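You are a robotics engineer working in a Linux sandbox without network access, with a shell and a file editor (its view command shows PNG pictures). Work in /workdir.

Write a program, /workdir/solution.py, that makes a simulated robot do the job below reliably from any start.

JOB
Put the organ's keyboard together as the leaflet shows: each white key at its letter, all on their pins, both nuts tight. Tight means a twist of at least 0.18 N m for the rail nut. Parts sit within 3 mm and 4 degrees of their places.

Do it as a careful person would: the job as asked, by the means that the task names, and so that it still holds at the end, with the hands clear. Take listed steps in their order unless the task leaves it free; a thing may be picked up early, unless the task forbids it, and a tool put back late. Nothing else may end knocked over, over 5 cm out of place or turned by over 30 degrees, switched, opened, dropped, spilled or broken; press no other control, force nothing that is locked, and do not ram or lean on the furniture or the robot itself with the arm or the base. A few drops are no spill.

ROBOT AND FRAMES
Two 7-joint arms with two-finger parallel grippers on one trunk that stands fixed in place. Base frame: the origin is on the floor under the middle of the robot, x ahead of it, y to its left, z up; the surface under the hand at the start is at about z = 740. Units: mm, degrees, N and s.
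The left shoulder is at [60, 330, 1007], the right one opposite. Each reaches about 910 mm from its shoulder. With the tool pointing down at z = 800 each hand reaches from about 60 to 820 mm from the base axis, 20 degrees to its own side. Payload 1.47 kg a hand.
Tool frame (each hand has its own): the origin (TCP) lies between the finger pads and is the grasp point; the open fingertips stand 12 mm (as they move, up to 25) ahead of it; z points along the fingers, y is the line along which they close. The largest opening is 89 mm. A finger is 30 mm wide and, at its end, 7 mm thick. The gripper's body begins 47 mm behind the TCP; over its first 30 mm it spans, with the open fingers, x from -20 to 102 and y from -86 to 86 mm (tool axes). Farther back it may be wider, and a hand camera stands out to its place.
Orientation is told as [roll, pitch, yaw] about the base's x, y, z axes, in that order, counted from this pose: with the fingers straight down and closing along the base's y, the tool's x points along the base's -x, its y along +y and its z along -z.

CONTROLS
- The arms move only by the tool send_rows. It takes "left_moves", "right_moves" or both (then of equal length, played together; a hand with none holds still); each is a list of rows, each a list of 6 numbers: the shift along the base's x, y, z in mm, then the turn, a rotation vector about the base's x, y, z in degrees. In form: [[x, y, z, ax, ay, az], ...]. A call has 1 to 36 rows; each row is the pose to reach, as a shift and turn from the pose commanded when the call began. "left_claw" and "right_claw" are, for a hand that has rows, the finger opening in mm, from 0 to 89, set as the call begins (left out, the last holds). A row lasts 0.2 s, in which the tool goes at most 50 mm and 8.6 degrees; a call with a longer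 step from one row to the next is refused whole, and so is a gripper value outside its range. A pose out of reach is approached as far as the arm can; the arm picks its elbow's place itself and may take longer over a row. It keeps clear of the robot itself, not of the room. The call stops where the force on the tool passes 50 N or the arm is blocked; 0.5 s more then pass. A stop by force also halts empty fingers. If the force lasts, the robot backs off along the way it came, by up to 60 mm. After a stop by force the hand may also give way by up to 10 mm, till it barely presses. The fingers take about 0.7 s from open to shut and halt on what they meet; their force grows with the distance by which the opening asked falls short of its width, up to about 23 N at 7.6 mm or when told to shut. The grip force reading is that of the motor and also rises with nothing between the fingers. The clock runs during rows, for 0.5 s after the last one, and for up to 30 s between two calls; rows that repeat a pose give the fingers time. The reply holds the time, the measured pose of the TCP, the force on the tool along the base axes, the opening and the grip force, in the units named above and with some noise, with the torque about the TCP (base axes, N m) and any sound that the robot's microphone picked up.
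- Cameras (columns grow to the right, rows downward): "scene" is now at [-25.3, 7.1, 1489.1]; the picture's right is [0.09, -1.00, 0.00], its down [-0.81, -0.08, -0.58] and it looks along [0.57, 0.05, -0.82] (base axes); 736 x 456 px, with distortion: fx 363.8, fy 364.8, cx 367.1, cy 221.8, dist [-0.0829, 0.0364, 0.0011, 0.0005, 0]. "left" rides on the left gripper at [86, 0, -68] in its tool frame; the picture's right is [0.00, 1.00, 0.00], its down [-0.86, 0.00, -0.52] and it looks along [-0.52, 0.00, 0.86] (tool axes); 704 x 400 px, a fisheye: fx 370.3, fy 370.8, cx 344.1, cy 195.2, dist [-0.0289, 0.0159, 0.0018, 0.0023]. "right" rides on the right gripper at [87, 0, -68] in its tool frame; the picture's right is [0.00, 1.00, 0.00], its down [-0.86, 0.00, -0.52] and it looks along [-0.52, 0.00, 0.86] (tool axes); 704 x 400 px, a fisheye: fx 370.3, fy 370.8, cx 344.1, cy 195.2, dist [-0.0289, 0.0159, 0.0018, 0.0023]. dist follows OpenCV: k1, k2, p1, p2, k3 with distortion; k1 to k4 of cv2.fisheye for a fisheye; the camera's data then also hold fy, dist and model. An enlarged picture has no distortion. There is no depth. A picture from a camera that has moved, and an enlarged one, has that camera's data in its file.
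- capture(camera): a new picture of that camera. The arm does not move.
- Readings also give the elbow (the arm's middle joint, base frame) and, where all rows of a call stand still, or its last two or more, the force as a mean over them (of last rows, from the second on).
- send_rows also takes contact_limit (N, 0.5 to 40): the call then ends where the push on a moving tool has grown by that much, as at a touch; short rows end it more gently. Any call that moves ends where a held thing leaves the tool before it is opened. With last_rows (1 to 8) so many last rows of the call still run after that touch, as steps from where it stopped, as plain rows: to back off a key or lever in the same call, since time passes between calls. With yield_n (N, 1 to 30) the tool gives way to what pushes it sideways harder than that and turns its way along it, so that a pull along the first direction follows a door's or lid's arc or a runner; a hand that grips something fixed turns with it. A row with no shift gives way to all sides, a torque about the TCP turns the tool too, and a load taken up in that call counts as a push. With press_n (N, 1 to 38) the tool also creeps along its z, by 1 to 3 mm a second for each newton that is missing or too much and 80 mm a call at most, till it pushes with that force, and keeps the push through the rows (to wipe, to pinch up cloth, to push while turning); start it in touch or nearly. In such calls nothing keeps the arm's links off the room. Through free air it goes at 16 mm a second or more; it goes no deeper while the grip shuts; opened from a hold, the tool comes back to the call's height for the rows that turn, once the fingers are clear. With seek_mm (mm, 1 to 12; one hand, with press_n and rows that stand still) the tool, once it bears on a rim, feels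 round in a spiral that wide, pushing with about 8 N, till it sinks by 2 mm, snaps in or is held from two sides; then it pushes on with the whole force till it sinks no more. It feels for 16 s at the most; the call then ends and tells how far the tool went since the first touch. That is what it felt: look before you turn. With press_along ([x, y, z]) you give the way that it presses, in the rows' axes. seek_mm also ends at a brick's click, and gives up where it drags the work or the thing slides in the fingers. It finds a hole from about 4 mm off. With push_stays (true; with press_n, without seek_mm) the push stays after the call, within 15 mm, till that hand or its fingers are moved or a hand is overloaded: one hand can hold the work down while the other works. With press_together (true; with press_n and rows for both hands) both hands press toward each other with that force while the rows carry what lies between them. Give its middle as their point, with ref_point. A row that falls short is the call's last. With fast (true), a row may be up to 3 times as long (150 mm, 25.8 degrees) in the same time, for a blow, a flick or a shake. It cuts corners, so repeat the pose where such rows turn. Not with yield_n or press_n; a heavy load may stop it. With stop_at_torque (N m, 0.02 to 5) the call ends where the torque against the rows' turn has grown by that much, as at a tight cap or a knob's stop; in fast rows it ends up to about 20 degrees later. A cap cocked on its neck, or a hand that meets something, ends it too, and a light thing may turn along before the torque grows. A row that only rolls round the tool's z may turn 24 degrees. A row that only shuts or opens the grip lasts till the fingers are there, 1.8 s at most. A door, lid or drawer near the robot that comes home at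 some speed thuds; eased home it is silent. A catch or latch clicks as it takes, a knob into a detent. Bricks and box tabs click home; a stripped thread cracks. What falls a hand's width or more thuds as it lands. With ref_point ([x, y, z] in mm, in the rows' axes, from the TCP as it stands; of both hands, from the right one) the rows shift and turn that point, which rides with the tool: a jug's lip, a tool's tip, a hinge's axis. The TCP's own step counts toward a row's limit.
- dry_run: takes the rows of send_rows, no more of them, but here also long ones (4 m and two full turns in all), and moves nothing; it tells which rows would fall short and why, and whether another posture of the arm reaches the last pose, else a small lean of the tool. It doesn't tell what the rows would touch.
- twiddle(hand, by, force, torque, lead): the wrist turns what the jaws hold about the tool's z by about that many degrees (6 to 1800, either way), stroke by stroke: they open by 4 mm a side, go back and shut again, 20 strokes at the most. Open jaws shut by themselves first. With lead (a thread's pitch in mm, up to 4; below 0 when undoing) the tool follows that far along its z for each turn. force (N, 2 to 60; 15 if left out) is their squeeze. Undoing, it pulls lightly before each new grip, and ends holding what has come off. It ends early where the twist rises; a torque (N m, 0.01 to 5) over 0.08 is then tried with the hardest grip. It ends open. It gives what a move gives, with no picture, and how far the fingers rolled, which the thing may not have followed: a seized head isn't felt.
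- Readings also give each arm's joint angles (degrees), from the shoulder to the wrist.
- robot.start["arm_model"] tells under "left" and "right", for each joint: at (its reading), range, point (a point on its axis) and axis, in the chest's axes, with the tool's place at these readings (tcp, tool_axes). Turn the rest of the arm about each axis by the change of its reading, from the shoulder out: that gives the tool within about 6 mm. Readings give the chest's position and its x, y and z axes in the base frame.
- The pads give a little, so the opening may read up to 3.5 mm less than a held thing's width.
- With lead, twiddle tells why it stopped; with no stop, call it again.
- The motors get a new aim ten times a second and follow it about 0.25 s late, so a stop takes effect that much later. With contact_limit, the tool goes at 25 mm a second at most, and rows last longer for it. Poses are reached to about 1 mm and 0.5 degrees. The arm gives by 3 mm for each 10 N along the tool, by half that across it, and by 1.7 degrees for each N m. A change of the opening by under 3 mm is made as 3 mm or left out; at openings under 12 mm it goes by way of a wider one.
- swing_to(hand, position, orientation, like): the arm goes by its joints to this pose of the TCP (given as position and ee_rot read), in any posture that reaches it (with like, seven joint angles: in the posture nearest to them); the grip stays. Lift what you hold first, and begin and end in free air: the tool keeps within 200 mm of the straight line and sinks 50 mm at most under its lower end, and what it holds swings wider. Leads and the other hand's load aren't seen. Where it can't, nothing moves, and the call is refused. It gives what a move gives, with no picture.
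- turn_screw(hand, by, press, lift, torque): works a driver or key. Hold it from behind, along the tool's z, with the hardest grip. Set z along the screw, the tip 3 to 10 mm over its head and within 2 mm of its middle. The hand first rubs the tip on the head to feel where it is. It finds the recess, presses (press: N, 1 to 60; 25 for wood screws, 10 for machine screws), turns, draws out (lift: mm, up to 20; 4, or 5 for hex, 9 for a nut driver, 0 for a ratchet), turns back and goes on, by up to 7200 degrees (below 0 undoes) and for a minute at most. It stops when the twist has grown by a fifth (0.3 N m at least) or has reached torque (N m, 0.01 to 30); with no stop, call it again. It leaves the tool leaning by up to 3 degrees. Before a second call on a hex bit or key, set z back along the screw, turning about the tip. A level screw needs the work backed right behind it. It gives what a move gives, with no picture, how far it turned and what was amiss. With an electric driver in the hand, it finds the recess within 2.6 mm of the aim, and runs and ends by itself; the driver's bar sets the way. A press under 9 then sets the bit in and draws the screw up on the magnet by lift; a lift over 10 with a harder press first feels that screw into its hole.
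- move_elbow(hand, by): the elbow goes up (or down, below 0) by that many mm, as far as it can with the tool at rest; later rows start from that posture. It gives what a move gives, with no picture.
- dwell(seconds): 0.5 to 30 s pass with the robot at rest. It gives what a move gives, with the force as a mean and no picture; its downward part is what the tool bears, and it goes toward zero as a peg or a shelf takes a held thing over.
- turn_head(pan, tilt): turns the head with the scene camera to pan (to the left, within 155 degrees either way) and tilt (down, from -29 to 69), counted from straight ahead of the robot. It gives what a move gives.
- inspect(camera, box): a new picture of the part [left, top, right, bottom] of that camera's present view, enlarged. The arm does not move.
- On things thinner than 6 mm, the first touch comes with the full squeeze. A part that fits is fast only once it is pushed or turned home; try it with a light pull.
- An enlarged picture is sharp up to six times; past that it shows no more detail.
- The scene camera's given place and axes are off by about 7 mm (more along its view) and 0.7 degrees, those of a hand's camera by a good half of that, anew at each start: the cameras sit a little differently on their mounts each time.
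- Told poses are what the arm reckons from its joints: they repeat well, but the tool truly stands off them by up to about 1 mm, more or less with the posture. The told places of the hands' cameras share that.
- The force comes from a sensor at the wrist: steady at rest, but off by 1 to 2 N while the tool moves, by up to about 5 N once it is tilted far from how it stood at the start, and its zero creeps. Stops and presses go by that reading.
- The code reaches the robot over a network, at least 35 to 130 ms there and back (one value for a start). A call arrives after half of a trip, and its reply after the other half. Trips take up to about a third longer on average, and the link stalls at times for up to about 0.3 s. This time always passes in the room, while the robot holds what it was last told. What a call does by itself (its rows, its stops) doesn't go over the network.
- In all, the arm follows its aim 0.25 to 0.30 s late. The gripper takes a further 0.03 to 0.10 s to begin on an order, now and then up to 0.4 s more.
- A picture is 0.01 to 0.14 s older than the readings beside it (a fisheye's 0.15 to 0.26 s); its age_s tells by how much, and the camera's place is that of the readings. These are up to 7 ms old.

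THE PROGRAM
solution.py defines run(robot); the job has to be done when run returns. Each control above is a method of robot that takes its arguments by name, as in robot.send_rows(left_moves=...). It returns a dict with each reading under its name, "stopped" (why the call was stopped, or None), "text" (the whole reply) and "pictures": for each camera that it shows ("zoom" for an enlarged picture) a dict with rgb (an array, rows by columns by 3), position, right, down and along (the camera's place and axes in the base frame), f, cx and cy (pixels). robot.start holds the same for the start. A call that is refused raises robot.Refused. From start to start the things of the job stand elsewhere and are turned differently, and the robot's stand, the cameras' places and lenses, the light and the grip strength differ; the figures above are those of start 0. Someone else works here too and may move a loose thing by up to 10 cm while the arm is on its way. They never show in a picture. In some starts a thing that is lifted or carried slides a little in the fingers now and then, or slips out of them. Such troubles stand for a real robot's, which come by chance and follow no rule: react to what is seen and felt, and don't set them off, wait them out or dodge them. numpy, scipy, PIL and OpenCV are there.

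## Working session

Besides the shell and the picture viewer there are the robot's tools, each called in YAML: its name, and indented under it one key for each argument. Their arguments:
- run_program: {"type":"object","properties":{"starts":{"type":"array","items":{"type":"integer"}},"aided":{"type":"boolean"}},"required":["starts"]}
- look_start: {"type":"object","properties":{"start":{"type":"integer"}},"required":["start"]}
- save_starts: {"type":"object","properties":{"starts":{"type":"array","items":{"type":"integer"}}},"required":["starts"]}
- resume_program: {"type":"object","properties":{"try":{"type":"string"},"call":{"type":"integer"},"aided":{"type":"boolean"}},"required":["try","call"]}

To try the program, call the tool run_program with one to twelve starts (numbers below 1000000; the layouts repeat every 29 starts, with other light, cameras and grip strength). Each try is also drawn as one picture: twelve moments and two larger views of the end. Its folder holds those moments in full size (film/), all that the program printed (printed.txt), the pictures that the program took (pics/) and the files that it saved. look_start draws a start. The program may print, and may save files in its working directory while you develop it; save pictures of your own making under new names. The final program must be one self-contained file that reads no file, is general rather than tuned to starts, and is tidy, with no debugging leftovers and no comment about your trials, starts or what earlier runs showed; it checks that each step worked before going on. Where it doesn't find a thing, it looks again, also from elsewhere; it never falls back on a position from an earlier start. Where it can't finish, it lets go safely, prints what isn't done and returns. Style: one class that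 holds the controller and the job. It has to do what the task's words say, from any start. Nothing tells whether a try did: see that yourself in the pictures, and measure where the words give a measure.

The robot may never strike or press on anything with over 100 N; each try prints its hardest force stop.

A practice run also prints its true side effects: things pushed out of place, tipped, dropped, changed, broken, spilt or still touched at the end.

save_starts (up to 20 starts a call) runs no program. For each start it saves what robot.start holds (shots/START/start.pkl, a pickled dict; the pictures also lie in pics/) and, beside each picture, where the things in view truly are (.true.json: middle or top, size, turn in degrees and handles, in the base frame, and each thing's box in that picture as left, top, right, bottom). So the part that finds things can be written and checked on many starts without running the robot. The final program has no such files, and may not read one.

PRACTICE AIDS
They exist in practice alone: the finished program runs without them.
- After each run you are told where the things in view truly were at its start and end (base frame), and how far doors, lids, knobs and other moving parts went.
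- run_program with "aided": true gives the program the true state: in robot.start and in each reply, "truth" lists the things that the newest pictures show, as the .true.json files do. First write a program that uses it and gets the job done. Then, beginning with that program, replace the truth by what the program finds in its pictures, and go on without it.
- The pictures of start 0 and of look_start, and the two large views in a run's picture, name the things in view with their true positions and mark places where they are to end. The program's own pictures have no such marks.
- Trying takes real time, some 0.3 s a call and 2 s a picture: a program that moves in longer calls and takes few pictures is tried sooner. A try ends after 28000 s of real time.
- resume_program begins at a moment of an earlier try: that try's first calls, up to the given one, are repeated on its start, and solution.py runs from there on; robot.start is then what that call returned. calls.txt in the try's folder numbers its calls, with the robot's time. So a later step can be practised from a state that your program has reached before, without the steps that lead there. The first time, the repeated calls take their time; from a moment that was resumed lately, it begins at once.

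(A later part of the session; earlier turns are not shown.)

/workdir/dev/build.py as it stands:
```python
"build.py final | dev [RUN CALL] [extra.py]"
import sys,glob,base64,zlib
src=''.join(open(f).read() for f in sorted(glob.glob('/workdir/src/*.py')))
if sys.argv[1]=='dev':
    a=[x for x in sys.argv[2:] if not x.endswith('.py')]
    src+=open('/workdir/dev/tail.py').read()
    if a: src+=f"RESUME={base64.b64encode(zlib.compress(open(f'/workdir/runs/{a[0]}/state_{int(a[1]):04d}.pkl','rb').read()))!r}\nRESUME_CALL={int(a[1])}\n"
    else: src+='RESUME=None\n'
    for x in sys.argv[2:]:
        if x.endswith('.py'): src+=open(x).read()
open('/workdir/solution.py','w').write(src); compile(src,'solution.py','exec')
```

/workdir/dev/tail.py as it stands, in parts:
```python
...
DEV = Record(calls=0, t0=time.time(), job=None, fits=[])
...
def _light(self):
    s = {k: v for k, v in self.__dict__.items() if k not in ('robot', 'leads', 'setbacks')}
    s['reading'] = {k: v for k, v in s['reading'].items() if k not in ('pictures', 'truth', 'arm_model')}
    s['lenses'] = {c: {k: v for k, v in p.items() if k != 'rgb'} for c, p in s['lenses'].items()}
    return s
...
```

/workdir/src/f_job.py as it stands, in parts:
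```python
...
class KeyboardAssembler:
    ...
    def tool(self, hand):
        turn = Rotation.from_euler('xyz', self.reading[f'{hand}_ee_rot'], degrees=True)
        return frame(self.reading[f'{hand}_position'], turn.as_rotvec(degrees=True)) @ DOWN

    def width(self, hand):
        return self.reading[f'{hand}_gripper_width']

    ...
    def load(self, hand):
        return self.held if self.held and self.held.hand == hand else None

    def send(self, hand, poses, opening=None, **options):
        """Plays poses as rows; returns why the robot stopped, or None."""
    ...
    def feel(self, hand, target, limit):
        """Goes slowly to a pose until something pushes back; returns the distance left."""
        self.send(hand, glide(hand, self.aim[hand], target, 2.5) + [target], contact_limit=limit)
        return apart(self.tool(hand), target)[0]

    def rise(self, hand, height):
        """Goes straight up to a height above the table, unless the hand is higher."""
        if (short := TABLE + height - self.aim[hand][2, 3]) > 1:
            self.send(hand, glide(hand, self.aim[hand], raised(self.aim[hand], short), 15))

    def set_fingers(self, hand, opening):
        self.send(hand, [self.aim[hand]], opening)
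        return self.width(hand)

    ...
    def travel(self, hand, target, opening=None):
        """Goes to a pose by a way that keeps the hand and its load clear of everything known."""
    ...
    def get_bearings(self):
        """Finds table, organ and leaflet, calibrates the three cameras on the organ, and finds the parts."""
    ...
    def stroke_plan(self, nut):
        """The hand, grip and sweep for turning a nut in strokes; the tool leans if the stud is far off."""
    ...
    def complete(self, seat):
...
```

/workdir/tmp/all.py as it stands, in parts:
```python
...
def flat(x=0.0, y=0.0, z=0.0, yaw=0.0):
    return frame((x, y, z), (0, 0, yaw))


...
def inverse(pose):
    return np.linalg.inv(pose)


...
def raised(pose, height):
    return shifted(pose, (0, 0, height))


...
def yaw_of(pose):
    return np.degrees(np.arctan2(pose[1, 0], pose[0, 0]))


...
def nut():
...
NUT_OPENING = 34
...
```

run_program:
  starts: [51,80,49]

```text
start 51: the program ran to its end; ended at 1521 s after 745 calls; force stops 0; side effects: none; picture: runs/037_start51/film.png
truly, at the start (base frame, mm): white organ key middle [645.0, -182.0, 749.0], turned -91.0 degrees; black organ key middle [604.0, 503.0, 754.0], turned -64.0 degrees; white organ key middle [552.0, 440.0, 749.0], turned -90.0 degrees; black organ key middle [670.0, 339.0, 754.0], turned -89.0 degrees; white organ key middle [704.0, 299.0, 749.0], turned -87.0 degrees; white organ key middle [472.0, -301.0, 749.0], turned 59.0 degrees; black organ key middle [613.0, -130.0, 754.0], turned -104.0 degrees; white organ key middle [621.0, 642.0, 749.0], turned 56.0 degrees; black organ key middle [645.0, -219.0, 754.0], turned 88.0 degrees; white organ key middle [651.0, -320.0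, 749.0], turned -83.0 degrees; black organ key middle [780.0, -135.0, 754.0], turned -26.0 degrees; white organ key middle [661.0, 377.0, 749.0], turned -93.0 degrees; wide organ key middle [585.0, -60.0, 749.0], turned -100.0 degrees; front strip middle [460.0, 135.0, 751.0], turned 170.0 degrees; hold-down rail middle [848.0, 523.0, 746.0], turned -71.0 degrees; rail nut middle [775.0, -281.0, 748.0], turned -77.0 degrees
truly, at the end (base frame, mm): white organ key middle [716.0, 182.0, 771.0], turned -90.0 degrees; black organ key middle [741.0, 172.0, 776.0], turned -90.0 degrees; white organ key middle [715.0, 158.0, 771.0], turned -90.0 degrees; black organ key middle [741.0, 145.0, 776.0], turned -90.0 degrees; white organ key middle [716.0, 135.0, 771.0], turned -90.0 degrees; white organ key middle [716.0, 111.0, 771.0], turned -90.0 degrees; black organ key middle [741.0, 103.0, 776.0], turned -90.0 degrees; white organ key middle [716.0, 88.0, 771.0], turned -90.0 degrees; black organ key middle [740.0, 49.0, 776.0], turned -90.0 degrees; white organ key middle [716.0, 64.0, 771.0], turned -90.0 degrees; black organ key middle [741.0, 77.0, 776.0], turned -90.0 degrees; white organ key middle [716.0, 41.0, 771.0], turned -90.0 degrees; wide organ key middle [716.0, 17.0, 771.0], turned -90.0 degrees; front strip middle [621.0, 100.0, 763.0], turned 90.0 degrees; hold-down rail middle [775.0, 101.0, 788.0], turned -90.0 degrees; rail nut middle [774.0, 212.0, 802.0], turned -66.0 degrees

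start 80: the program ran to its end; ended at 1734 s after 893 calls; force stops 0; side effects: none; picture: runs/037_start80/film.png
truly, at the start (base frame, mm): white organ key middle [645.0, -182.0, 749.0], turned -91.0 degrees; black organ key middle [604.0, 503.0, 754.0], turned -64.0 degrees; white organ key middle [552.0, 440.0, 749.0], turned -90.0 degrees; black organ key middle [670.0, 339.0, 754.0], turned -89.0 degrees; white organ key middle [704.0, 299.0, 749.0], turned -87.0 degrees; white organ key middle [472.0, -301.0, 749.0], turned 59.0 degrees; black organ key middle [613.0, -130.0, 754.0], turned -104.0 degrees; white organ key middle [621.0, 642.0, 749.0], turned 56.0 degrees; black organ key middle [645.0, -219.0, 754.0], turned 88.0 degrees; white organ key middle [651.0, -320.0, 749.0], turned -83.0 degrees; black organ key middle [780.0, -135.0, 754.0], turned -26.0 degrees; white organ key middle [661.0, 377.0, 749.0], turned -93.0 degrees; wide organ key middle [585.0, -60.0, 749.0], turned -100.0 degrees; front strip middle [460.0, 135.0, 751.0], turned 170.0 degrees; hold-down rail middle [848.0, 523.0, 746.0], turned -71.0 degrees; rail nut middle [775.0, -281.0, 748.0], turned -77.0 degrees
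truly, at the end (base frame, mm): white organ key middle [716.0, 182.0, 771.0], turned -90.0 degrees; black organ key middle [740.0, 173.0, 776.0], turned -90.0 degrees; white organ key middle [716.0, 158.0, 771.0], turned -90.0 degrees; black organ key middle [741.0, 145.0, 776.0], turned -90.0 degrees; white organ key middle [716.0, 135.0, 771.0], turned -90.0 degrees; white organ key middle [716.0, 112.0, 771.0], turned -90.0 degrees; black organ key middle [741.0, 103.0, 776.0], turned -90.0 degrees; white organ key middle [716.0, 88.0, 771.0], turned -90.0 degrees; black organ key middle [741.0, 49.0, 776.0], turned -90.0 degrees; white organ key middle [715.0, 65.0, 771.0], turned -90.0 degrees; black organ key middle [740.0, 76.0, 776.0], turned -90.0 degrees; white organ key middle [716.0, 41.0, 771.0], turned -90.0 degrees; wide organ key middle [715.0, 17.0, 771.0], turned -90.0 degrees; front strip middle [621.0, 100.0, 763.0], turned 90.0 degrees; hold-down rail middle [775.0, 100.0, 788.0], turned -90.0 degrees; rail nut middle [774.0, 212.0, 802.0], turned -67.0 degrees

start 49: the program ran to its end; ended at 1442 s after 697 calls; force stops 0; side effects: none; picture: runs/037_start49/film.png
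truly, at the start (base frame, mm): white organ key middle [626.0, -180.0, 749.0], turned -92.0 degrees; black organ key middle [647.0, 506.0, 754.0], turned -103.0 degrees; white organ key middle [556.0, 445.0, 749.0], turned -92.0 degrees; black organ key middle [582.0, 346.0, 754.0], turned 97.0 degrees; white organ key middle [600.0, 285.0, 749.0], turned -96.0 degrees; white organ key middle [590.0, -441.0, 749.0], turned 112.0 degrees; black organ key middle [565.0, -131.0, 754.0], turned -90.0 degrees; white organ key middle [488.0, 560.0, 749.0], turned -29.0 degrees; black organ key middle [527.0, -229.0, 754.0], turned -94.0 degrees; white organ key middle [584.0, -304.0, 749.0], turned 89.0 degrees; black organ key middle [762.0, -110.0, 754.0], turned -177.0 degrees; white organ key middle [627.0, 388.0, 749.0], turned -87.0 degrees; wide organ key middle [568.0, -85.0, 749.0], turned -91.0 degrees; front strip middle [459.0, 84.0, 751.0], turned -99.0 degrees; hold-down rail middle [816.0, 396.0, 746.0], turned 90.0 degrees; rail nut middle [753.0, -280.0, 748.0], turned 47.0 degrees
truly, at the end (base frame, mm): white organ key middle [665.0, 182.0, 771.0], turned -90.0 degrees; black organ key middle [690.0, 173.0, 776.0], turned -90.0 degrees; white organ key middle [666.0, 159.0, 771.0], turned -90.0 degrees; black organ key middle [690.0, 76.0, 776.0], turned -90.0 degrees; white organ key middle [666.0, 135.0, 771.0], turned -90.0 degrees; white organ key middle [665.0, 111.0, 771.0], turned -90.0 degrees; black organ key middle [691.0, 144.0, 776.0], turned -90.0 degrees; white organ key middle [666.0, 88.0, 771.0], turned -90.0 degrees; black organ key middle [691.0, 103.0, 776.0], turned -90.0 degrees; white organ key middle [665.0, 65.0, 771.0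], turned -90.0 degrees; black organ key middle [691.0, 49.0, 776.0], turned -90.0 degrees; white organ key middle [666.0, 41.0, 771.0], turned -90.0 degrees; wide organ key middle [666.0, 18.0, 771.0], turned -90.0 degrees; front strip middle [571.0, 100.0, 763.0], turned -90.0 degrees; hold-down rail middle [724.0, 99.0, 788.0], turned -90.0 degrees; rail nut middle [724.0, 212.0, 802.0], turned -68.0 degrees
```

```bash
cd /workdir; python3 dev/brief.py 037; for s in 51 80; do grep -n -A14 -e '--- hold-down rail' runs/037_start$s/log.txt | cut -c1-170 | tail -32; done; tail -25 runs/037_start51/log.txt | cut -c1-170
```

```text
===== 037_start49
   [366] black right side 0 hold -60 pitch 16 open 37 twist -66 direct False dw -0.1 
[373] PUT black[460, -121, 754]0.00
   [434] rail left side 0 hold 105 pitch -35 open 53 twist -107 direct False dw 0.4 
hold-down rail: the rail part slipped out of the fingers
[445] SCAN [471. 242.] found rail[570, 335, 746]0.89
   [483] nut right side 0 hold 0 pitch 0 open 34 twist 12 direct False dw 0.7 
[490] PUT nut[460, -120, 748]0.00
END 697 real=1627
touch -0.8 0.1 resist 112 24 7 7 pecks [('[322] black left', 2)]
===== 037_start51
   [366] strip left side 0 hold 0 pitch 0 open 19 twist -16 direct True dw -0.1 
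[391] drag: DRAG rail[847, 522, 744]0.85
hold-down rail: no hand could get round the rail part
[400] SCAN [847. 522.] found rail[736, 414, 746]0.96
   [441] nut right side 0 hold 0 pitch 8 open 34 twist 18 direct False dw 0.8 
[448] PUT nut[460, -120, 748]0.00
   [559] nut right side 0 hold 0 pitch 35 open 34 twist -4 direct False dw -0.1 
[566] PUT nut[460, -120, 748]0.00
END 745 real=1707
touch -1.0 0.5 resist 111 2 4 6 pecks []
===== 037_start80
key C: a finger landed on something by the C part
[53] SCAN [ 645. -184.] found C[616, -189, 749]0.91
key C: the C part slipped out of the fingers
[75] SCAN [ 615. -192.] found C[614, -192, 749]0.96
   [377] black right side 0 hold -98 pitch 16 open 21 twist -57 direct True dw -0.2 
black key 4: the black part slipped out of the fingers
[388] SCAN [689.  -2.] found black[666, -71, 746]up[ 0. -1.  0.]0.76
   [395] black right side 1 hold -60 pitch 0 open 38 twist 19 direct False dw -0.1 
[405] HANDED to left side 0 hold 2
[414] PUT black[459, 80, 754]0.00
   [484] strip left side 0 hold 0 pitch 0 open 19 twist -16 direct True dw 0.0 
[509] drag: DRAG rail[848, 523, 744]0.88
hold-down rail: no hand could get round the rail part
[518] SCAN [848. 523.] found rail[738, 415, 746]0.96
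   [587] nut right side 0 hold 0 pitch 8 open 34 twist 17 direct False dw 0.3 
[594] PUT nut[460, -121, 748]0.00
   [705] nut right side 0 hold 0 pitch 35 open 34 twist -4 direct False dw -0.0 
[712] PUT nut[460, -120, 748]0.00
END 893 real=2036
touch -0.5 0.4 resist 111 1 8 10 pecks [('[277] black left', 2), ('[309] black left', 3), ('[421] black left', 2), ('[526] rail left', 3)]
281:--- hold-down rail (call 386)
282-   fit 0388 rail:0.73
283-[390 t=796 real=913] feel: left 6.6 F [-0.2, -0.3, 0.7] stop True
284-[391 t=803 real=921] drag: DRAG rail[847, 522, 744]0.85
285-hold-down rail: no hand could get round the rail part
286:--- hold-down rail (call 391)
287-[400 t=812 real=940] scan: SCAN [847. 522.] found rail[736, 414, 746]0.96 missing []
288-   fit 0402 rail:0.86
289-[408 t=834 real=964] measure_held: [ 0.2  0.1 -0.4  0.   0.2  0. ]
290-[408 t=834 real=964] pick_up: rail left side 0 hold 105 pitch 8 open 27 twist 30 direct True dw 0.4 [-6, 29, -7, 107, 12, 38, -38]
291-   fit 0408 ?:0.68 ?:0.65 ?:0.69 ?:0.69 ?:0.70
292-[411 t=840 real=975] measure_held: [ 0.2  0.1 -0.2 -0.   0.1  0.1]
293-[411 t=840 real=975] bed_in: [-0.6 -0.2 -0.1 -0.1 -0.  -0. ]
294-   fit 0411 ?:0.70 ?:0.71 ?:0.72 ?:0.71 ?:0.71 bed:0.85
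295-[416 t=848 real=984] settle: [ 0.5 -0.1 -0.3  1.6 -0.1 -0.2]
296-[418 t=851 real=988] feel: left 22.3 F [-0.1, -0.6, -0.2] stop False
297-[419 t=854 real=992] feel: left 2.1 F [-1.0, -2.2, 2.2] stop False
298-[420 t=855 real=993] feel: left 2.1 F [-1.1, -2.5, 2.2] stop False
299-[422 t=855 real=997] measure_held: [-0.1  0.1 -0.4  0.   0.2  0. ]
300-   fit 0422 ?:0.62 ?:0.60 ?:0.61 ?:0.63 ?:0.63
357:--- hold-down rail (call 504)
358-   fit 0506 rail:0.85
359-[508 t=1010 real=1213] feel: left 7.2 F [0.7, 0.0, 0.2] stop True
360-[509 t=1017 real=1222] drag: DRAG rail[848, 523, 744]0.88
361-hold-down rail: no hand could get round the rail part
362:--- hold-down rail (call 509)
363-[518 t=1025 real=1239] scan: SCAN [848. 523.] found rail[738, 415, 746]0.96 missing []
364-   fit 0520 rail:0.86
365-[526 t=1047 real=1260] measure_held: [ 0.6  0.8 -1.8 -0.   0.3  0.2]
366-[526 t=1047 real=1260] pick_up: rail left side 0 hold -105 pitch 8 open 27 twist 38 direct True dw 0.4 [-11, 30, -2, 104, 9, 40, -43]
367-   fit 0526 ?:0.68 ?:0.69 ?:0.68 ?:0.76 ?:0.77
368-[529 t=1052 real=1269] measure_held: [-0.9  0.1  4.6 -0.  -2.3  0.1]
369-   fit 0529 ?:0.63 ?:0.76 ?:0.75 ?:0.75 ?:0.77
370-[532 t=1056 real=1276] measure_held: [ 0.   0.  -0.1  0.   0.   0. ]
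371-[532 t=1056 real=1276] bed_in: [-0.7  0.5 -0.4 -0.1 -0.1  0. ]
372-   fit 0532 ?:0.77 ?:0.76 ?:0.75 ?:0.77 ?:0.77 bed:0.83
373-[535 t=1061 real=1282] settle: [ 0.  -0.1  0.1 -0.  -0.1 -0.1]
374-[537 t=1063 real=1285] feel: left 32.1 F [-0.3, -0.5, -0.6] stop False
375-[539 t=1066 real=1288] feel: left 31.9 F [-0.7, -0.6, -0.6] stop False
376-[541 t=1066 real=1291] measure_held: [ 0.1  0.1 -0.2  0.   0.1  0. ]
   fit 0561 ?:0.67 ?:0.65 ?:0.69 ?:0.69 ?:0.69
[564 t=1187 real=1343] feel: left 3.0 F [-0.1, -0.9, 0.3] stop False
[566 t=1190 real=1344] put_down: PUT nut[460, -120, 748]0.00
--- right nut (call 566)
    swing_to 569 right [154, 34, -116, 152, 28, 16, 16] -> [0, -40, 0, 104, 0, 116, 0]
    swing_to 570 right [0, -40, 0, 104, 0, 116, 0] -> [19, -16, 5, 134, 2, 61, 122]
   fit 0572 nut:0.66
[577 t=1210 real=1362] measure_held: [-0.7  0.2  0.7  0.   0.  -0. ]
[577 t=1210 real=1362] pick_up: nut right side 0 hold 0 pitch 25 open 34 twist 126 direct True dw -0.1 [26, 21, 12, 117, -27, 62, 145]
   fit 0577 ?:0.64 ?:0.69 ?:0.72 ?:0.72 ?:0.66
[579 t=1216 real=1371] measure_held: [ 0.  -0.1 -0.   0.  -0.   0. ]
[579 t=1216 real=1371] bed_in: [ 0.9  1.4  1.7 -0.1 -0.  -0. ]
   fit 0579 ?:0.70 ?:0.68 ?:0.66 ?:0.57 ?:0.61 bed:0.62
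[581 t=1219 real=1375] settle: [0.3 0.2 0.2 0.2 0.2 0.2]
[583 t=1222 real=1380] feel: left 0.6 F [0.6, -0.8, 0.5] stop False
[584 t=1222 real=1381] measure_held: [ 0.2  0.   0.1  0.  -0.1  0. ]
   fit 0584 ?:0.65 ?:0.65 ?:0.65 ?:0.52 ?:0.62
[586 t=1226 real=1384] let_go: [1.2 1.2 1.6 1.2 1.2 1.6]
    move_elbow 587 right [6, 55, 30, 63, -30, 43, 7] -> [11, 53, 22, 64, -21, 41, 3]
[589 t=1230 real=1390] bed_in: [ 0.9  1.3  0.8 -0.  -0.  -0. ]
   fit 0589 bed:0.75
[738 t=1511 real=1698] stroke: RESIST 4 of 60
[742 t=1516 real=1703] stroke: RESIST 6 of 60
    swing_to 745 right [-11, 27, 43, 102, -8, 36, -30] -> [0, -41, 0, 105, 0, 116, 0]
END 745 real=1707
```

View /workdir/runs/037_start51/film.png

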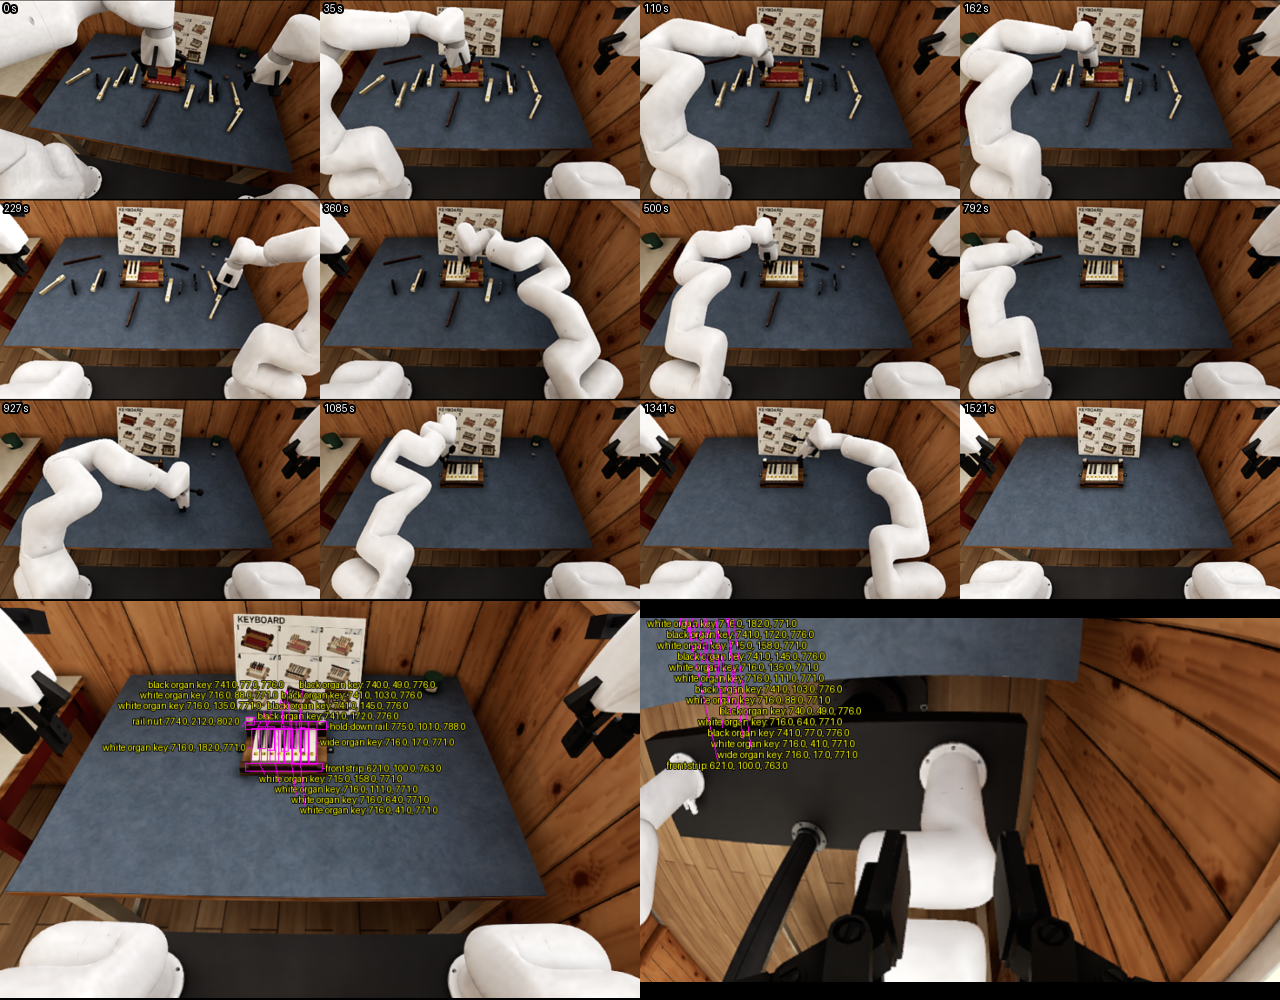

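```bash
cd /workdir; cat > dev/x_torque.py <<'EOF'
_send0 = KeyboardAssembler.send
def _send1(self, hand, poses, opening=None, **o):
    r = _send0(self, hand, poses, opening, **o)
    if 'stop_at_torque' in o or opening == 0:
        seat = next(s for s in self.seats if not s.done)
        F, M = np.array(self.reading[hand + '_force']), np.array(self.reading[hand + '_moment'])
        arm = (self.tool(hand)[:3, 3] - (self.bed @ seat.poses[0])[:3, 3]) / 1000
        print('TQ' if o else 'shut', DEV.calls, F.tolist(), M.tolist(), (arm * 1000).round(1).tolist(), round((M + np.cross(arm, F))[2], 3), bool(r))
    return r
KeyboardAssembler.send = _send1
EOF
python3 dev/build.py dev 037_start51 566 dev/x_torque.py; sed -n '598,616p' runs/036_start20/calls.txt | cut -c1-200; cat runs/036_start20/printed.txt | head
```

```text
598 1214.3 s swing_to
599 1216.6 s swing_to
600 1218.4 s send_rows
601 1218.7 s inspect
602 1220.7 s send_rows
603 1224.7 s send_rows
604 1226.0 s send_rows
605 1227.6 s send_rows
606 1227.7 s inspect
607 1230.5 s send_rows
608 1231.6 s dwell
609 1233.3 s send_rows
610 1233.4 s inspect
611 1234.9 s send_rows
612 1235.0 s inspect
613 1236.5 s send_rows
614 1236.6 s inspect
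615 1238.1 s send_rows
616 1238.2 s inspect
key D: the D part slipped out of the fingers
hold-down rail: the fingers closed to 0.0 mm, not on the rail part
right nut: the nut part slipped out of the fingers
right nut: no fingertip can get there
right nut: no fingertip can get there
right nut: no fingertip can get there
right nut: no fingertip can get there
right nut: no fingertip can get there
right nut: no fingertip can get there
right nut: no fingertip can get there
```

resume_program:
  try: "037_start51"
  call: 566

```text
start 51: the program ran to its end; ended at 1522 s after 178 calls; force stops 0; side effects: none; picture: runs/038_start51/film.png
truly, at the start (base frame, mm): white organ key middle [645.0, -182.0, 749.0], turned -91.0 degrees; black organ key middle [604.0, 503.0, 754.0], turned -64.0 degrees; white organ key middle [552.0, 440.0, 749.0], turned -90.0 degrees; black organ key middle [670.0, 339.0, 754.0], turned -89.0 degrees; white organ key middle [704.0, 299.0, 749.0], turned -87.0 degrees; white organ key middle [472.0, -301.0, 749.0], turned 59.0 degrees; black organ key middle [613.0, -130.0, 754.0], turned -104.0 degrees; white organ key middle [621.0, 642.0, 749.0], turned 56.0 degrees; black organ key middle [645.0, -219.0, 754.0], turned 88.0 degrees; white organ key middle [651.0, -320.0, 749.0], turned -83.0 degrees; black organ key middle [780.0, -135.0, 754.0], turned -26.0 degrees; white organ key middle [661.0, 377.0, 749.0], turned -93.0 degrees; wide organ key middle [585.0, -60.0, 749.0], turned -100.0 degrees; front strip middle [460.0, 135.0, 751.0], turned 170.0 degrees; hold-down rail middle [848.0, 523.0, 746.0], turned -71.0 degrees; rail nut middle [775.0, -281.0, 748.0], turned -77.0 degrees
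truly, at the end (base frame, mm): white organ key middle [716.0, 182.0, 771.0], turned -90.0 degrees; black organ key middle [741.0, 172.0, 776.0], turned -90.0 degrees; white organ key middle [715.0, 158.0, 771.0], turned -90.0 degrees; black organ key middle [741.0, 145.0, 776.0], turned -90.0 degrees; white organ key middle [716.0, 135.0, 771.0], turned -90.0 degrees; white organ key middle [716.0, 111.0, 771.0], turned -90.0 degrees; black organ key middle [741.0, 103.0, 776.0], turned -90.0 degrees; white organ key middle [716.0, 88.0, 771.0], turned -90.0 degrees; black organ key middle [740.0, 49.0, 776.0], turned -90.0 degrees; white organ key middle [716.0, 64.0, 771.0], turned -90.0 degrees; black organ key middle [741.0, 77.0, 776.0], turned -90.0 degrees; white organ key middle [716.0, 41.0, 771.0], turned -90.0 degrees; wide organ key middle [716.0, 17.0, 771.0], turned -90.0 degrees; front strip middle [621.0, 100.0, 763.0], turned 90.0 degrees; hold-down rail middle [775.0, 101.0, 788.0], turned -90.0 degrees; rail nut middle [774.0, 212.0, 802.0], turned -66.0 degrees
```

```bash
cd /workdir; grep -E '^(TQ|shut)' runs/038_start51/log.txt | tail -14;  grep -E '^(TQ|shut)' runs/038_start51/log.txt | head -6; grep -c TQ runs/038_start51/log.txt; tail -5 runs/038_start51/log.txt
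cat > dev/x_bear.py <<'EOF'
def EXTRA(job):
    job.get_bearings(); pickle.dump(_light(job), open('bear.pkl', 'wb'))
EOF
python3 dev/build.py dev dev/x_bear.py
```

```text
shut 714 [-0.5, -1.0, -0.4] [0.23, 0.02, 0.09] [-2.2, -3.6, 27.6] 0.09 False
TQ 715 [-0.5, -0.1, -0.1] [0.15, 0.0, 0.06] [-5.0, 1.0, 27.1] 0.061 False
shut 718 [0.1, -0.7, -0.3] [0.23, 0.0, 0.04] [-2.4, -3.9, 26.9] 0.042 False
TQ 719 [-3.2, -1.4, 0.4] [0.11, 0.05, 0.09] [-5.2, 1.3, 26.3] 0.101 False
shut 722 [-0.4, -0.8, -0.2] [0.22, 0.0, 0.07] [-2.1, -3.7, 26.5] 0.07 False
TQ 723 [-0.3, 0.0, -0.4] [0.17, -0.04, 0.06] [-5.0, 1.0, 26.1] 0.06 False
shut 726 [-0.3, -0.9, -0.5] [0.19, -0.06, 0.05] [-2.1, -3.6, 26.9] 0.051 False
TQ 727 [-0.2, -0.2, 0.1] [0.15, -0.01, 0.08] [-4.9, 1.0, 26.7] 0.081 False
shut 730 [0.2, -0.5, -0.4] [0.2, 0.03, 0.06] [-2.3, -3.4, 26.2] 0.062 False
TQ 731 [0.0, -0.7, -0.4] [0.19, 0.02, 0.27] [-5.0, 1.1, 26.0] 0.274 False
shut 734 [-1.2, -0.9, -0.3] [0.17, -0.13, 0.11] [-2.2, -3.4, 26.2] 0.108 False
TQ 735 [-0.8, -0.5, 0.2] [0.24, 0.1, -0.13] [-2.5, -3.3, 26.1] -0.131 True
shut 738 [0.1, -0.3, -0.4] [0.24, 0.14, -0.02] [-1.9, -2.9, 27.7] -0.019 False
TQ 739 [-0.1, 0.0, -0.5] [0.21, -0.04, 0.04] [-2.2, -2.1, 27.6] 0.04 True
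shut 575 [0.2, -0.9, 0.7] [0.12, 0.01, 0.0] [-313.4, -102.5, -25.0] 0.303 False
shut 590 [-0.2, -0.7, 0.5] [0.14, -0.01, 0.04] [-2.0, -3.5, 33.4] 0.041 False
TQ 591 [-0.5, -0.4, 0.5] [0.14, 0.02, 0.1] [-4.6, 1.1, 33.0] 0.102 False
shut 594 [-1.3, -0.7, 0.2] [0.16, 0.01, 0.06] [-2.1, -3.7, 33.8] 0.057 False
TQ 595 [-0.7, -0.6, 0.4] [0.15, 0.02, 0.08] [-4.9, 1.3, 33.4] 0.084 False
shut 598 [-0.4, -0.7, 0.4] [0.13, 0.0, 0.04] [-2.4, -3.6, 33.3] 0.04 False
38
shut 738 [0.1, -0.3, -0.4] [0.24, 0.14, -0.02] [-1.9, -2.9, 27.7] -0.019 False
TQ 739 [-0.1, 0.0, -0.5] [0.21, -0.04, 0.04] [-2.2, -2.1, 27.6] 0.04 True
[741 t=1515 real=1473] stroke: RESIST 10 of 60
    swing_to 744 right [-12, 28, 43, 102, -8, 37, -30] -> [0, -40, 0, 104, 0, 116, 0]
END 744 real=1478
```

run_program:
  starts: [20]

```text
start 20: the program ran to its end; ended at 58 s after 34 calls; force stops 0; side effects: none; picture: runs/039_start20/film.png
truly, at the start (base frame, mm): white organ key middle [626.0, -180.0, 749.0], turned -92.0 degrees; black organ key middle [647.0, 506.0, 754.0], turned -103.0 degrees; white organ key middle [556.0, 445.0, 749.0], turned -92.0 degrees; black organ key middle [582.0, 346.0, 754.0], turned 97.0 degrees; white organ key middle [600.0, 286.0, 749.0], turned -96.0 degrees; white organ key middle [590.0, -441.0, 749.0], turned 112.0 degrees; black organ key middle [565.0, -131.0, 754.0], turned -90.0 degrees; white organ key middle [488.0, 561.0, 749.0], turned -29.0 degrees; black organ key middle [527.0, -228.0, 754.0], turned -94.0 degrees; white organ key middle [584.0, -303.0, 749.0], turned 89.0 degrees; black organ key middle [762.0, -110.0, 754.0], turned -177.0 degrees; white organ key middle [626.0, 388.0, 749.0], turned -87.0 degrees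; wide organ key middle [568.0, -85.0, 749.0], turned -91.0 degrees; front strip middle [459.0, 84.0, 751.0], turned -99.0 degrees; hold-down rail middle [816.0, 396.0, 746.0], turned 90.0 degrees; rail nut middle [753.0, -280.0, 748.0], turned 47.0 degrees
truly, at the end (base frame, mm): white organ key middle [626.0, -180.0, 749.0], turned -92.0 degrees; black organ key middle [647.0, 506.0, 754.0], turned -103.0 degrees; white organ key middle [556.0, 445.0, 749.0], turned -92.0 degrees; black organ key middle [582.0, 346.0, 754.0], turned 97.0 degrees; white organ key middle [600.0, 286.0, 749.0], turned -96.0 degrees; white organ key middle [590.0, -441.0, 749.0], turned 112.0 degrees; black organ key middle [565.0, -131.0, 754.0], turned -90.0 degrees; white organ key middle [488.0, 561.0, 749.0], turned -29.0 degrees; black organ key middle [527.0, -228.0, 754.0], turned -94.0 degrees; white organ key middle [584.0, -303.0, 749.0], turned 89.0 degrees; black organ key middle [762.0, -110.0, 754.0], turned -177.0 degrees; white organ key middle [626.0, 388.0, 749.0], turned -87.0 degrees; wide organ key middle [568.0, -85.0, 749.0], turned -91.0 degrees; front strip middle [459.0, 84.0, 751.0], turned -99.0 degrees; hold-down rail middle [816.0, 396.0, 746.0], turned 90.0 degrees; rail nut middle [753.0, -280.0, 748.0], turned 47.0 degrees
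```

```bash
cd /workdir; cat > dev/x_break.py <<'EOF'
def _angle(job, hand):
    r = job.robot.capture(camera='scene'); r2 = job.robot.capture(camera=hand)
    return [(t.get('name'), t.get('middle'), t.get('turn')) if isinstance(t, dict) else t for q in (r, r2) for t in q.get('truth', []) if 'nut' in str(t)]
def _probe(job, nut):
    plan = job.stroke_plan(nut); hand = plan.hand
    job.travel(hand, raised(nut.pose @ plan.grip, 40), NUT_OPENING)
    print('before', _angle(job, hand))
    job.feel(hand, nut.pose @ plan.grip, 5); job.set_fingers(hand, 0)
    for a in (0, 1, 2, 3, 4, 5, 6, 7, 8, 10, 12, 14, 16, 20):
        job.send(hand, [nut.pose @ flat(yaw=-a) @ plan.grip] * 3)
        print('turn', a, round(-yaw_of(job.tool(hand) @ inverse(nut.pose @ plan.grip)), 1), job.reading[hand + '_moment'], job.reading[hand + '_force'], job.width(hand), _angle(job, hand)[-1:] if a in (4, 8, 12, 20) else '')
    job.set_fingers(hand, NUT_OPENING); job.rise(hand, 130)
    print('after', _angle(job, hand))
def EXTRA(job):
    job.complete(job.seats[-1])
    _probe(job, job.seats[-1].part); _probe(job, job.seats[-2].part)
EOF
python3 dev/build.py dev 037_start51 566 dev/x_torque.py dev/x_break.py
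```

```text
(no output)
```

resume_program:
  try: "037_start51"
  call: 566
  aided: true

```text
start 51: the program ran to its end; ended at 1515 s after 176 calls; force stops 0; side effects: none; picture: runs/040_start51/film.png
truly, at the start (base frame, mm): white organ key middle [645.0, -182.0, 749.0], turned -91.0 degrees; black organ key middle [604.0, 503.0, 754.0], turned -64.0 degrees; white organ key middle [552.0, 440.0, 749.0], turned -90.0 degrees; black organ key middle [670.0, 339.0, 754.0], turned -89.0 degrees; white organ key middle [704.0, 299.0, 749.0], turned -87.0 degrees; white organ key middle [472.0, -301.0, 749.0], turned 59.0 degrees; black organ key middle [613.0, -130.0, 754.0], turned -104.0 degrees; white organ key middle [621.0, 642.0, 749.0], turned 56.0 degrees; black organ key middle [645.0, -219.0, 754.0], turned 88.0 degrees; white organ key middle [651.0, -320.0, 749.0], turned -83.0 degrees; black organ key middle [780.0, -135.0, 754.0], turned -26.0 degrees; white organ key middle [661.0, 377.0, 749.0], turned -93.0 degrees; wide organ key middle [585.0, -60.0, 749.0], turned -100.0 degrees; front strip middle [460.0, 135.0, 751.0], turned 170.0 degrees; hold-down rail middle [848.0, 523.0, 746.0], turned -71.0 degrees; rail nut middle [775.0, -281.0, 748.0], turned -77.0 degrees
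truly, at the end (base frame, mm): white organ key middle [716.0, 182.0, 771.0], turned -90.0 degrees; black organ key middle [741.0, 172.0, 776.0], turned -90.0 degrees; white organ key middle [715.0, 158.0, 771.0], turned -90.0 degrees; black organ key middle [741.0, 145.0, 776.0], turned -90.0 degrees; white organ key middle [716.0, 135.0, 771.0], turned -90.0 degrees; white organ key middle [716.0, 111.0, 771.0], turned -90.0 degrees; black organ key middle [741.0, 103.0, 776.0], turned -90.0 degrees; white organ key middle [716.0, 88.0, 771.0], turned -90.0 degrees; black organ key middle [740.0, 49.0, 776.0], turned -90.0 degrees; white organ key middle [716.0, 64.0, 771.0], turned -90.0 degrees; black organ key middle [741.0, 77.0, 776.0], turned -90.0 degrees; white organ key middle [716.0, 41.0, 771.0], turned -90.0 degrees; wide organ key middle [716.0, 17.0, 771.0], turned -90.0 degrees; front strip middle [621.0, 100.0, 763.0], turned 90.0 degrees; hold-down rail middle [775.0, 101.0, 788.0], turned -90.0 degrees; rail nut middle [774.0, 212.0, 802.0], turned -66.0 degrees
Traceback (most recent call last):
  File "solution.py", line 1838, in stroke_plan
    raise Trouble('no hand can turn the nut')
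RuntimeError: no hand can turn the nut
```

```bash
cd /workdir; sed -i 's/plan = job.stroke_plan(nut); hand = plan.hand/low = nut.pose; nut.pose = raised(low, 6.7); plan = job.stroke_plan(nut); nut.pose = low; hand = plan.hand/' dev/x_break.py
python3 dev/build.py dev 037_start51 566 dev/x_torque.py dev/x_break.py; grep -E '^(TQ|shut)' runs/040_start51/log.txt | tail -6
```

```text
shut 730 [0.0, -1.0, 0.0] [0.17, -0.04, 0.05] [-1.7, -2.9, 25.9] 0.052 False
TQ 731 [2.5, -2.3, -0.3] [0.17, -0.01, 0.29] [-4.2, 1.2, 25.6] 0.297 False
shut 734 [0.8, -0.7, -0.3] [0.24, 0.09, 0.07] [-1.6, -2.6, 26.2] 0.073 False
TQ 735 [-0.6, -1.0, 0.0] [0.22, -0.04, -0.05] [-2.1, -2.0, 26.0] -0.049 True
shut 738 [0.7, 0.3, -0.5] [0.26, -0.1, -0.02] [-1.8, -2.9, 26.9] -0.018 False
TQ 739 [-0.4, -0.5, -0.1] [0.24, 0.02, 0.05] [-2.4, -2.1, 26.8] 0.05 True
```

resume_program:
  try: "037_start51"
  call: 566
  aided: true

```text
start 51: the program ran to its end; ended at 1521 s after 184 calls; force stops 0; side effects: keys nut is still touched; picture: runs/041_start51/film.png
truly, at the start (base frame, mm): white organ key middle [645.0, -182.0, 749.0], turned -91.0 degrees; black organ key middle [604.0, 503.0, 754.0], turned -64.0 degrees; white organ key middle [552.0, 440.0, 749.0], turned -90.0 degrees; black organ key middle [670.0, 339.0, 754.0], turned -89.0 degrees; white organ key middle [704.0, 299.0, 749.0], turned -87.0 degrees; white organ key middle [472.0, -301.0, 749.0], turned 59.0 degrees; black organ key middle [613.0, -130.0, 754.0], turned -104.0 degrees; white organ key middle [621.0, 642.0, 749.0], turned 56.0 degrees; black organ key middle [645.0, -219.0, 754.0], turned 88.0 degrees; white organ key middle [651.0, -320.0, 749.0], turned -83.0 degrees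; black organ key middle [780.0, -135.0, 754.0], turned -26.0 degrees; white organ key middle [661.0, 377.0, 749.0], turned -93.0 degrees; wide organ key middle [585.0, -60.0, 749.0], turned -100.0 degrees; front strip middle [460.0, 135.0, 751.0], turned 170.0 degrees; hold-down rail middle [848.0, 523.0, 746.0], turned -71.0 degrees; rail nut middle [775.0, -281.0, 748.0], turned -77.0 degrees
truly, at the end (base frame, mm): white organ key middle [716.0, 182.0, 771.0], turned -90.0 degrees; black organ key middle [741.0, 172.0, 776.0], turned -90.0 degrees; white organ key middle [715.0, 158.0, 771.0], turned -90.0 degrees; black organ key middle [741.0, 145.0, 776.0], turned -90.0 degrees; white organ key middle [716.0, 135.0, 771.0], turned -90.0 degrees; white organ key middle [716.0, 111.0, 771.0], turned -90.0 degrees; black organ key middle [741.0, 103.0, 776.0], turned -90.0 degrees; white organ key middle [716.0, 88.0, 771.0], turned -90.0 degrees; black organ key middle [740.0, 49.0, 776.0], turned -90.0 degrees; white organ key middle [716.0, 64.0, 771.0], turned -90.0 degrees; black organ key middle [741.0, 77.0, 776.0], turned -90.0 degrees; white organ key middle [716.0, 41.0, 771.0], turned -90.0 degrees; wide organ key middle [716.0, 17.0, 771.0], turned -90.0 degrees; front strip middle [621.0, 100.0, 763.0], turned 90.0 degrees; hold-down rail middle [775.0, 101.0, 788.0], turned -90.0 degrees; rail nut middle [774.0, 212.0, 802.0], turned -66.0 degrees
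Traceback (most recent call last):
  File "solution.py", line 2065, in _send1
    seat = next(s for s in self.seats if not s.done)
StopIteration
```

```bash
cd /workdir; tail -52 runs/041_start51/log.txt | cut -c1-260
```

```text
shut 677 [-0.4, -0.9, -0.5] [0.21, -0.06, 0.03] [-1.9, -2.9, 29.7] 0.031 False
TQ 678 [-1.6, -2.5, 0.0] [0.14, -0.03, 0.05] [-4.2, 1.3, 29.4] 0.063 False
shut 681 [-1.0, -0.8, -0.6] [0.22, -0.05, 0.03] [-2.1, -3.3, 29.3] 0.028 False
TQ 682 [-2.1, -3.2, -0.3] [0.21, -0.07, 0.08] [-4.8, 1.3, 28.9] 0.098 False
shut 685 [-0.4, -0.9, -0.3] [0.2, -0.04, 0.04] [-2.1, -3.1, 29.1] 0.041 False
TQ 686 [-1.2, -2.8, 0.0] [0.17, -0.01, 0.08] [-4.4, 1.0, 28.4] 0.093 False
shut 689 [-1.2, -0.7, -0.2] [0.22, -0.01, 0.05] [-1.6, -2.9, 28.7] 0.048 False
TQ 690 [-1.6, -2.2, -0.1] [0.13, 0.0, 0.04] [-4.6, 1.2, 28.3] 0.052 False
shut 693 [-1.5, -0.8, -0.3] [0.22, -0.01, 0.06] [-2.1, -3.3, 28.9] 0.057 False
TQ 694 [-1.2, -2.3, -0.1] [0.17, -0.01, 0.06] [-4.5, 1.1, 28.3] 0.072 False
shut 697 [-0.5, -0.9, -0.3] [0.21, 0.0, 0.05] [-2.0, -3.1, 28.1] 0.05 False
TQ 698 [-1.4, -2.5, -0.3] [0.21, 0.0, 0.06] [-4.4, 1.2, 27.7] 0.073 False
shut 701 [-0.6, -0.8, -0.3] [0.18, -0.03, 0.05] [-2.0, -3.3, 28.5] 0.05 False
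TQ 702 [-1.4, -3.0, 0.0] [0.18, 0.01, 0.11] [-4.7, 1.2, 28.0] 0.126 False
shut 705 [-1.4, -1.1, -0.4] [0.2, -0.01, 0.05] [-2.0, -3.4, 27.7] 0.047 False
TQ 706 [-0.6, -2.5, -0.2] [0.19, 0.1, 0.1] [-4.8, 1.2, 27.1] 0.113 False
shut 709 [-1.5, -0.6, -0.6] [0.23, 0.03, 0.08] [-1.5, -2.8, 28.3] 0.077 False
TQ 710 [-1.7, -2.7, -0.2] [0.2, -0.06, 0.09] [-3.9, 1.2, 27.8] 0.102 False
shut 713 [-0.7, -0.9, -0.4] [0.22, -0.01, 0.08] [-2.0, -3.1, 27.9] 0.08 False
TQ 714 [-1.5, -3.1, -0.1] [0.22, 0.01, 0.1] [-4.4, 1.3, 27.6] 0.116 False
shut 717 [-1.0, -0.8, -0.4] [0.23, 0.02, 0.08] [-1.8, -2.9, 27.1] 0.078 False
TQ 718 [-0.9, -2.6, -0.4] [0.17, 0.01, 0.09] [-4.0, 1.1, 26.7] 0.101 False
shut 721 [0.0, -1.2, -0.5] [0.21, -0.03, 0.06] [-1.6, -3.0, 27.3] 0.062 False
TQ 722 [-1.5, -2.9, -0.2] [0.22, 0.0, 0.09] [-4.1, 1.1, 26.9] 0.103 False
shut 725 [-0.3, -1.2, -0.4] [0.21, -0.02, 0.06] [-2.0, -3.1, 27.3] 0.061 False
TQ 726 [-1.8, -2.7, 0.0] [0.16, 0.0, 0.04] [-4.4, 1.2, 26.9] 0.054 False
shut 729 [-1.6, -0.6, -0.5] [0.24, 0.0, 0.06] [-1.8, -2.9, 26.9] 0.056 False
TQ 730 [-1.4, -2.0, -0.3] [0.12, 0.0, 0.05] [-4.1, 1.3, 26.4] 0.06 False
shut 733 [-0.3, -1.0, -0.5] [0.22, -0.06, 0.04] [-1.9, -3.0, 26.6] 0.041 False
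TQ 734 [-1.3, -2.8, 0.1] [0.1, -0.04, 0.2] [-4.2, 1.1, 26.4] 0.213 False
shut 737 [-1.9, -1.3, 0.2] [0.21, -0.14, 0.03] [-1.9, -3.1, 26.5] 0.026 False
TQ 738 [0.0, -0.4, -0.3] [0.21, -0.07, -0.07] [-2.4, -2.2, 26.5] -0.069 True
[740 t=1507 real=415] stroke: RESIST 9 of 60
shut 741 [-0.9, -0.4, -0.4] [0.18, -0.19, -0.06] [-2.0, -3.4, 27.3] -0.062 False
TQ 742 [-0.3, -0.2, -0.2] [0.21, 0.0, 0.07] [-2.4, -2.5, 27.4] 0.07 True
[744 t=1512 real=421] stroke: RESIST 10 of 60
before [('rail nut', None, None), ('rail nut', None, None)]
Traceback (most recent call last):
  File "solution.py", line 2086, in EXTRA
    _probe(job, job.seats[-1].part); _probe(job, job.seats[-2].part)
    ~~~~~~^^^^^^^^^^^^^^^^^^^^^^^^^
  File "solution.py", line 2078, in _probe
    job.feel(hand, nut.pose @ plan.grip, 5); job.set_fingers(hand, 0)
                                             ~~~~~~~~~~~~~~~^^^^^^^^^
  File "solution.py", line 1146, in set_fingers
    self.send(hand, [self.aim[hand]], opening)
    ~~~~~~~~~^^^^^^^^^^^^^^^^^^^^^^^^^^^^^^^^^
  File "solution.py", line 2065, in _send1
    seat = next(s for s in self.seats if not s.done)
StopIteration

END 750 real=432
```

```bash
cd /workdir; ls runs | tail -4; python3 - <<'EOF'
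import json,glob
f=sorted(glob.glob('/workdir/shots/*/pics/*.true.json'))[0]; d=json.load(open(f)); print(f, [t for t in (d if isinstance(d,list) else d.get('things',[d])) if 'nut' in str(t)][:1])
EOF
sed -i "s/return \[(t.get('name'), t.get('middle'), t.get('turn')) if isinstance(t, dict) else t for/return [{k: v for k, v in t.items() if 'box' not in k and k not in ('size', 'name')} for/" dev/x_break.py
python3 dev/build.py dev 037_start51 566 dev/x_break.py
```

```text
038_start51
039_start20
040_start51
041_start51
/workdir/shots/0/pics/000_left.true.json [{'name': 'rail nut', 'centre': [829.0, -398.0, 748.0], 'size': [25.0, 25.0, 16.0], 'yaw': -107.0, 'tilt': 0, 'foot_top_z': [740.0, 756.0], 'box': [76, 291, 92, 307]}]
```

resume_program:
  try: "037_start51"
  call: 566
  aided: true

```text
start 51: the program ran to its end; ended at 1578 s after 244 calls; force stops 0; side effects: none; picture: runs/042_start51/film.png
truly, at the start (base frame, mm): white organ key middle [645.0, -182.0, 749.0], turned -91.0 degrees; black organ key middle [604.0, 503.0, 754.0], turned -64.0 degrees; white organ key middle [552.0, 440.0, 749.0], turned -90.0 degrees; black organ key middle [670.0, 339.0, 754.0], turned -89.0 degrees; white organ key middle [704.0, 299.0, 749.0], turned -87.0 degrees; white organ key middle [472.0, -301.0, 749.0], turned 59.0 degrees; black organ key middle [613.0, -130.0, 754.0], turned -104.0 degrees; white organ key middle [621.0, 642.0, 749.0], turned 56.0 degrees; black organ key middle [645.0, -219.0, 754.0], turned 88.0 degrees; white organ key middle [651.0, -320.0, 749.0], turned -83.0 degrees; black organ key middle [780.0, -135.0, 754.0], turned -26.0 degrees; white organ key middle [661.0, 377.0, 749.0], turned -93.0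 degrees; wide organ key middle [585.0, -60.0, 749.0], turned -100.0 degrees; front strip middle [460.0, 135.0, 751.0], turned 170.0 degrees; hold-down rail middle [848.0, 523.0, 746.0], turned -71.0 degrees; rail nut middle [775.0, -281.0, 748.0], turned -77.0 degrees
truly, at the end (base frame, mm): white organ key middle [716.0, 182.0, 771.0], turned -90.0 degrees; black organ key middle [741.0, 172.0, 776.0], turned -90.0 degrees; white organ key middle [715.0, 158.0, 771.0], turned -90.0 degrees; black organ key middle [741.0, 145.0, 776.0], turned -90.0 degrees; white organ key middle [716.0, 135.0, 771.0], turned -90.0 degrees; white organ key middle [716.0, 111.0, 771.0], turned -90.0 degrees; black organ key middle [741.0, 103.0, 776.0], turned -90.0 degrees; white organ key middle [716.0, 88.0, 771.0], turned -90.0 degrees; black organ key middle [740.0, 49.0, 776.0], turned -90.0 degrees; white organ key middle [716.0, 64.0, 771.0], turned -90.0 degrees; black organ key middle [741.0, 77.0, 776.0], turned -90.0 degrees; white organ key middle [716.0, 41.0, 771.0], turned -90.0 degrees; wide organ key middle [716.0, 17.0, 771.0], turned -90.0 degrees; front strip middle [621.0, 100.0, 763.0], turned 90.0 degrees; hold-down rail middle [775.0, 101.0, 788.0], turned -90.0 degrees; rail nut middle [774.0, 212.0, 802.0], turned -79.0 degrees
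```

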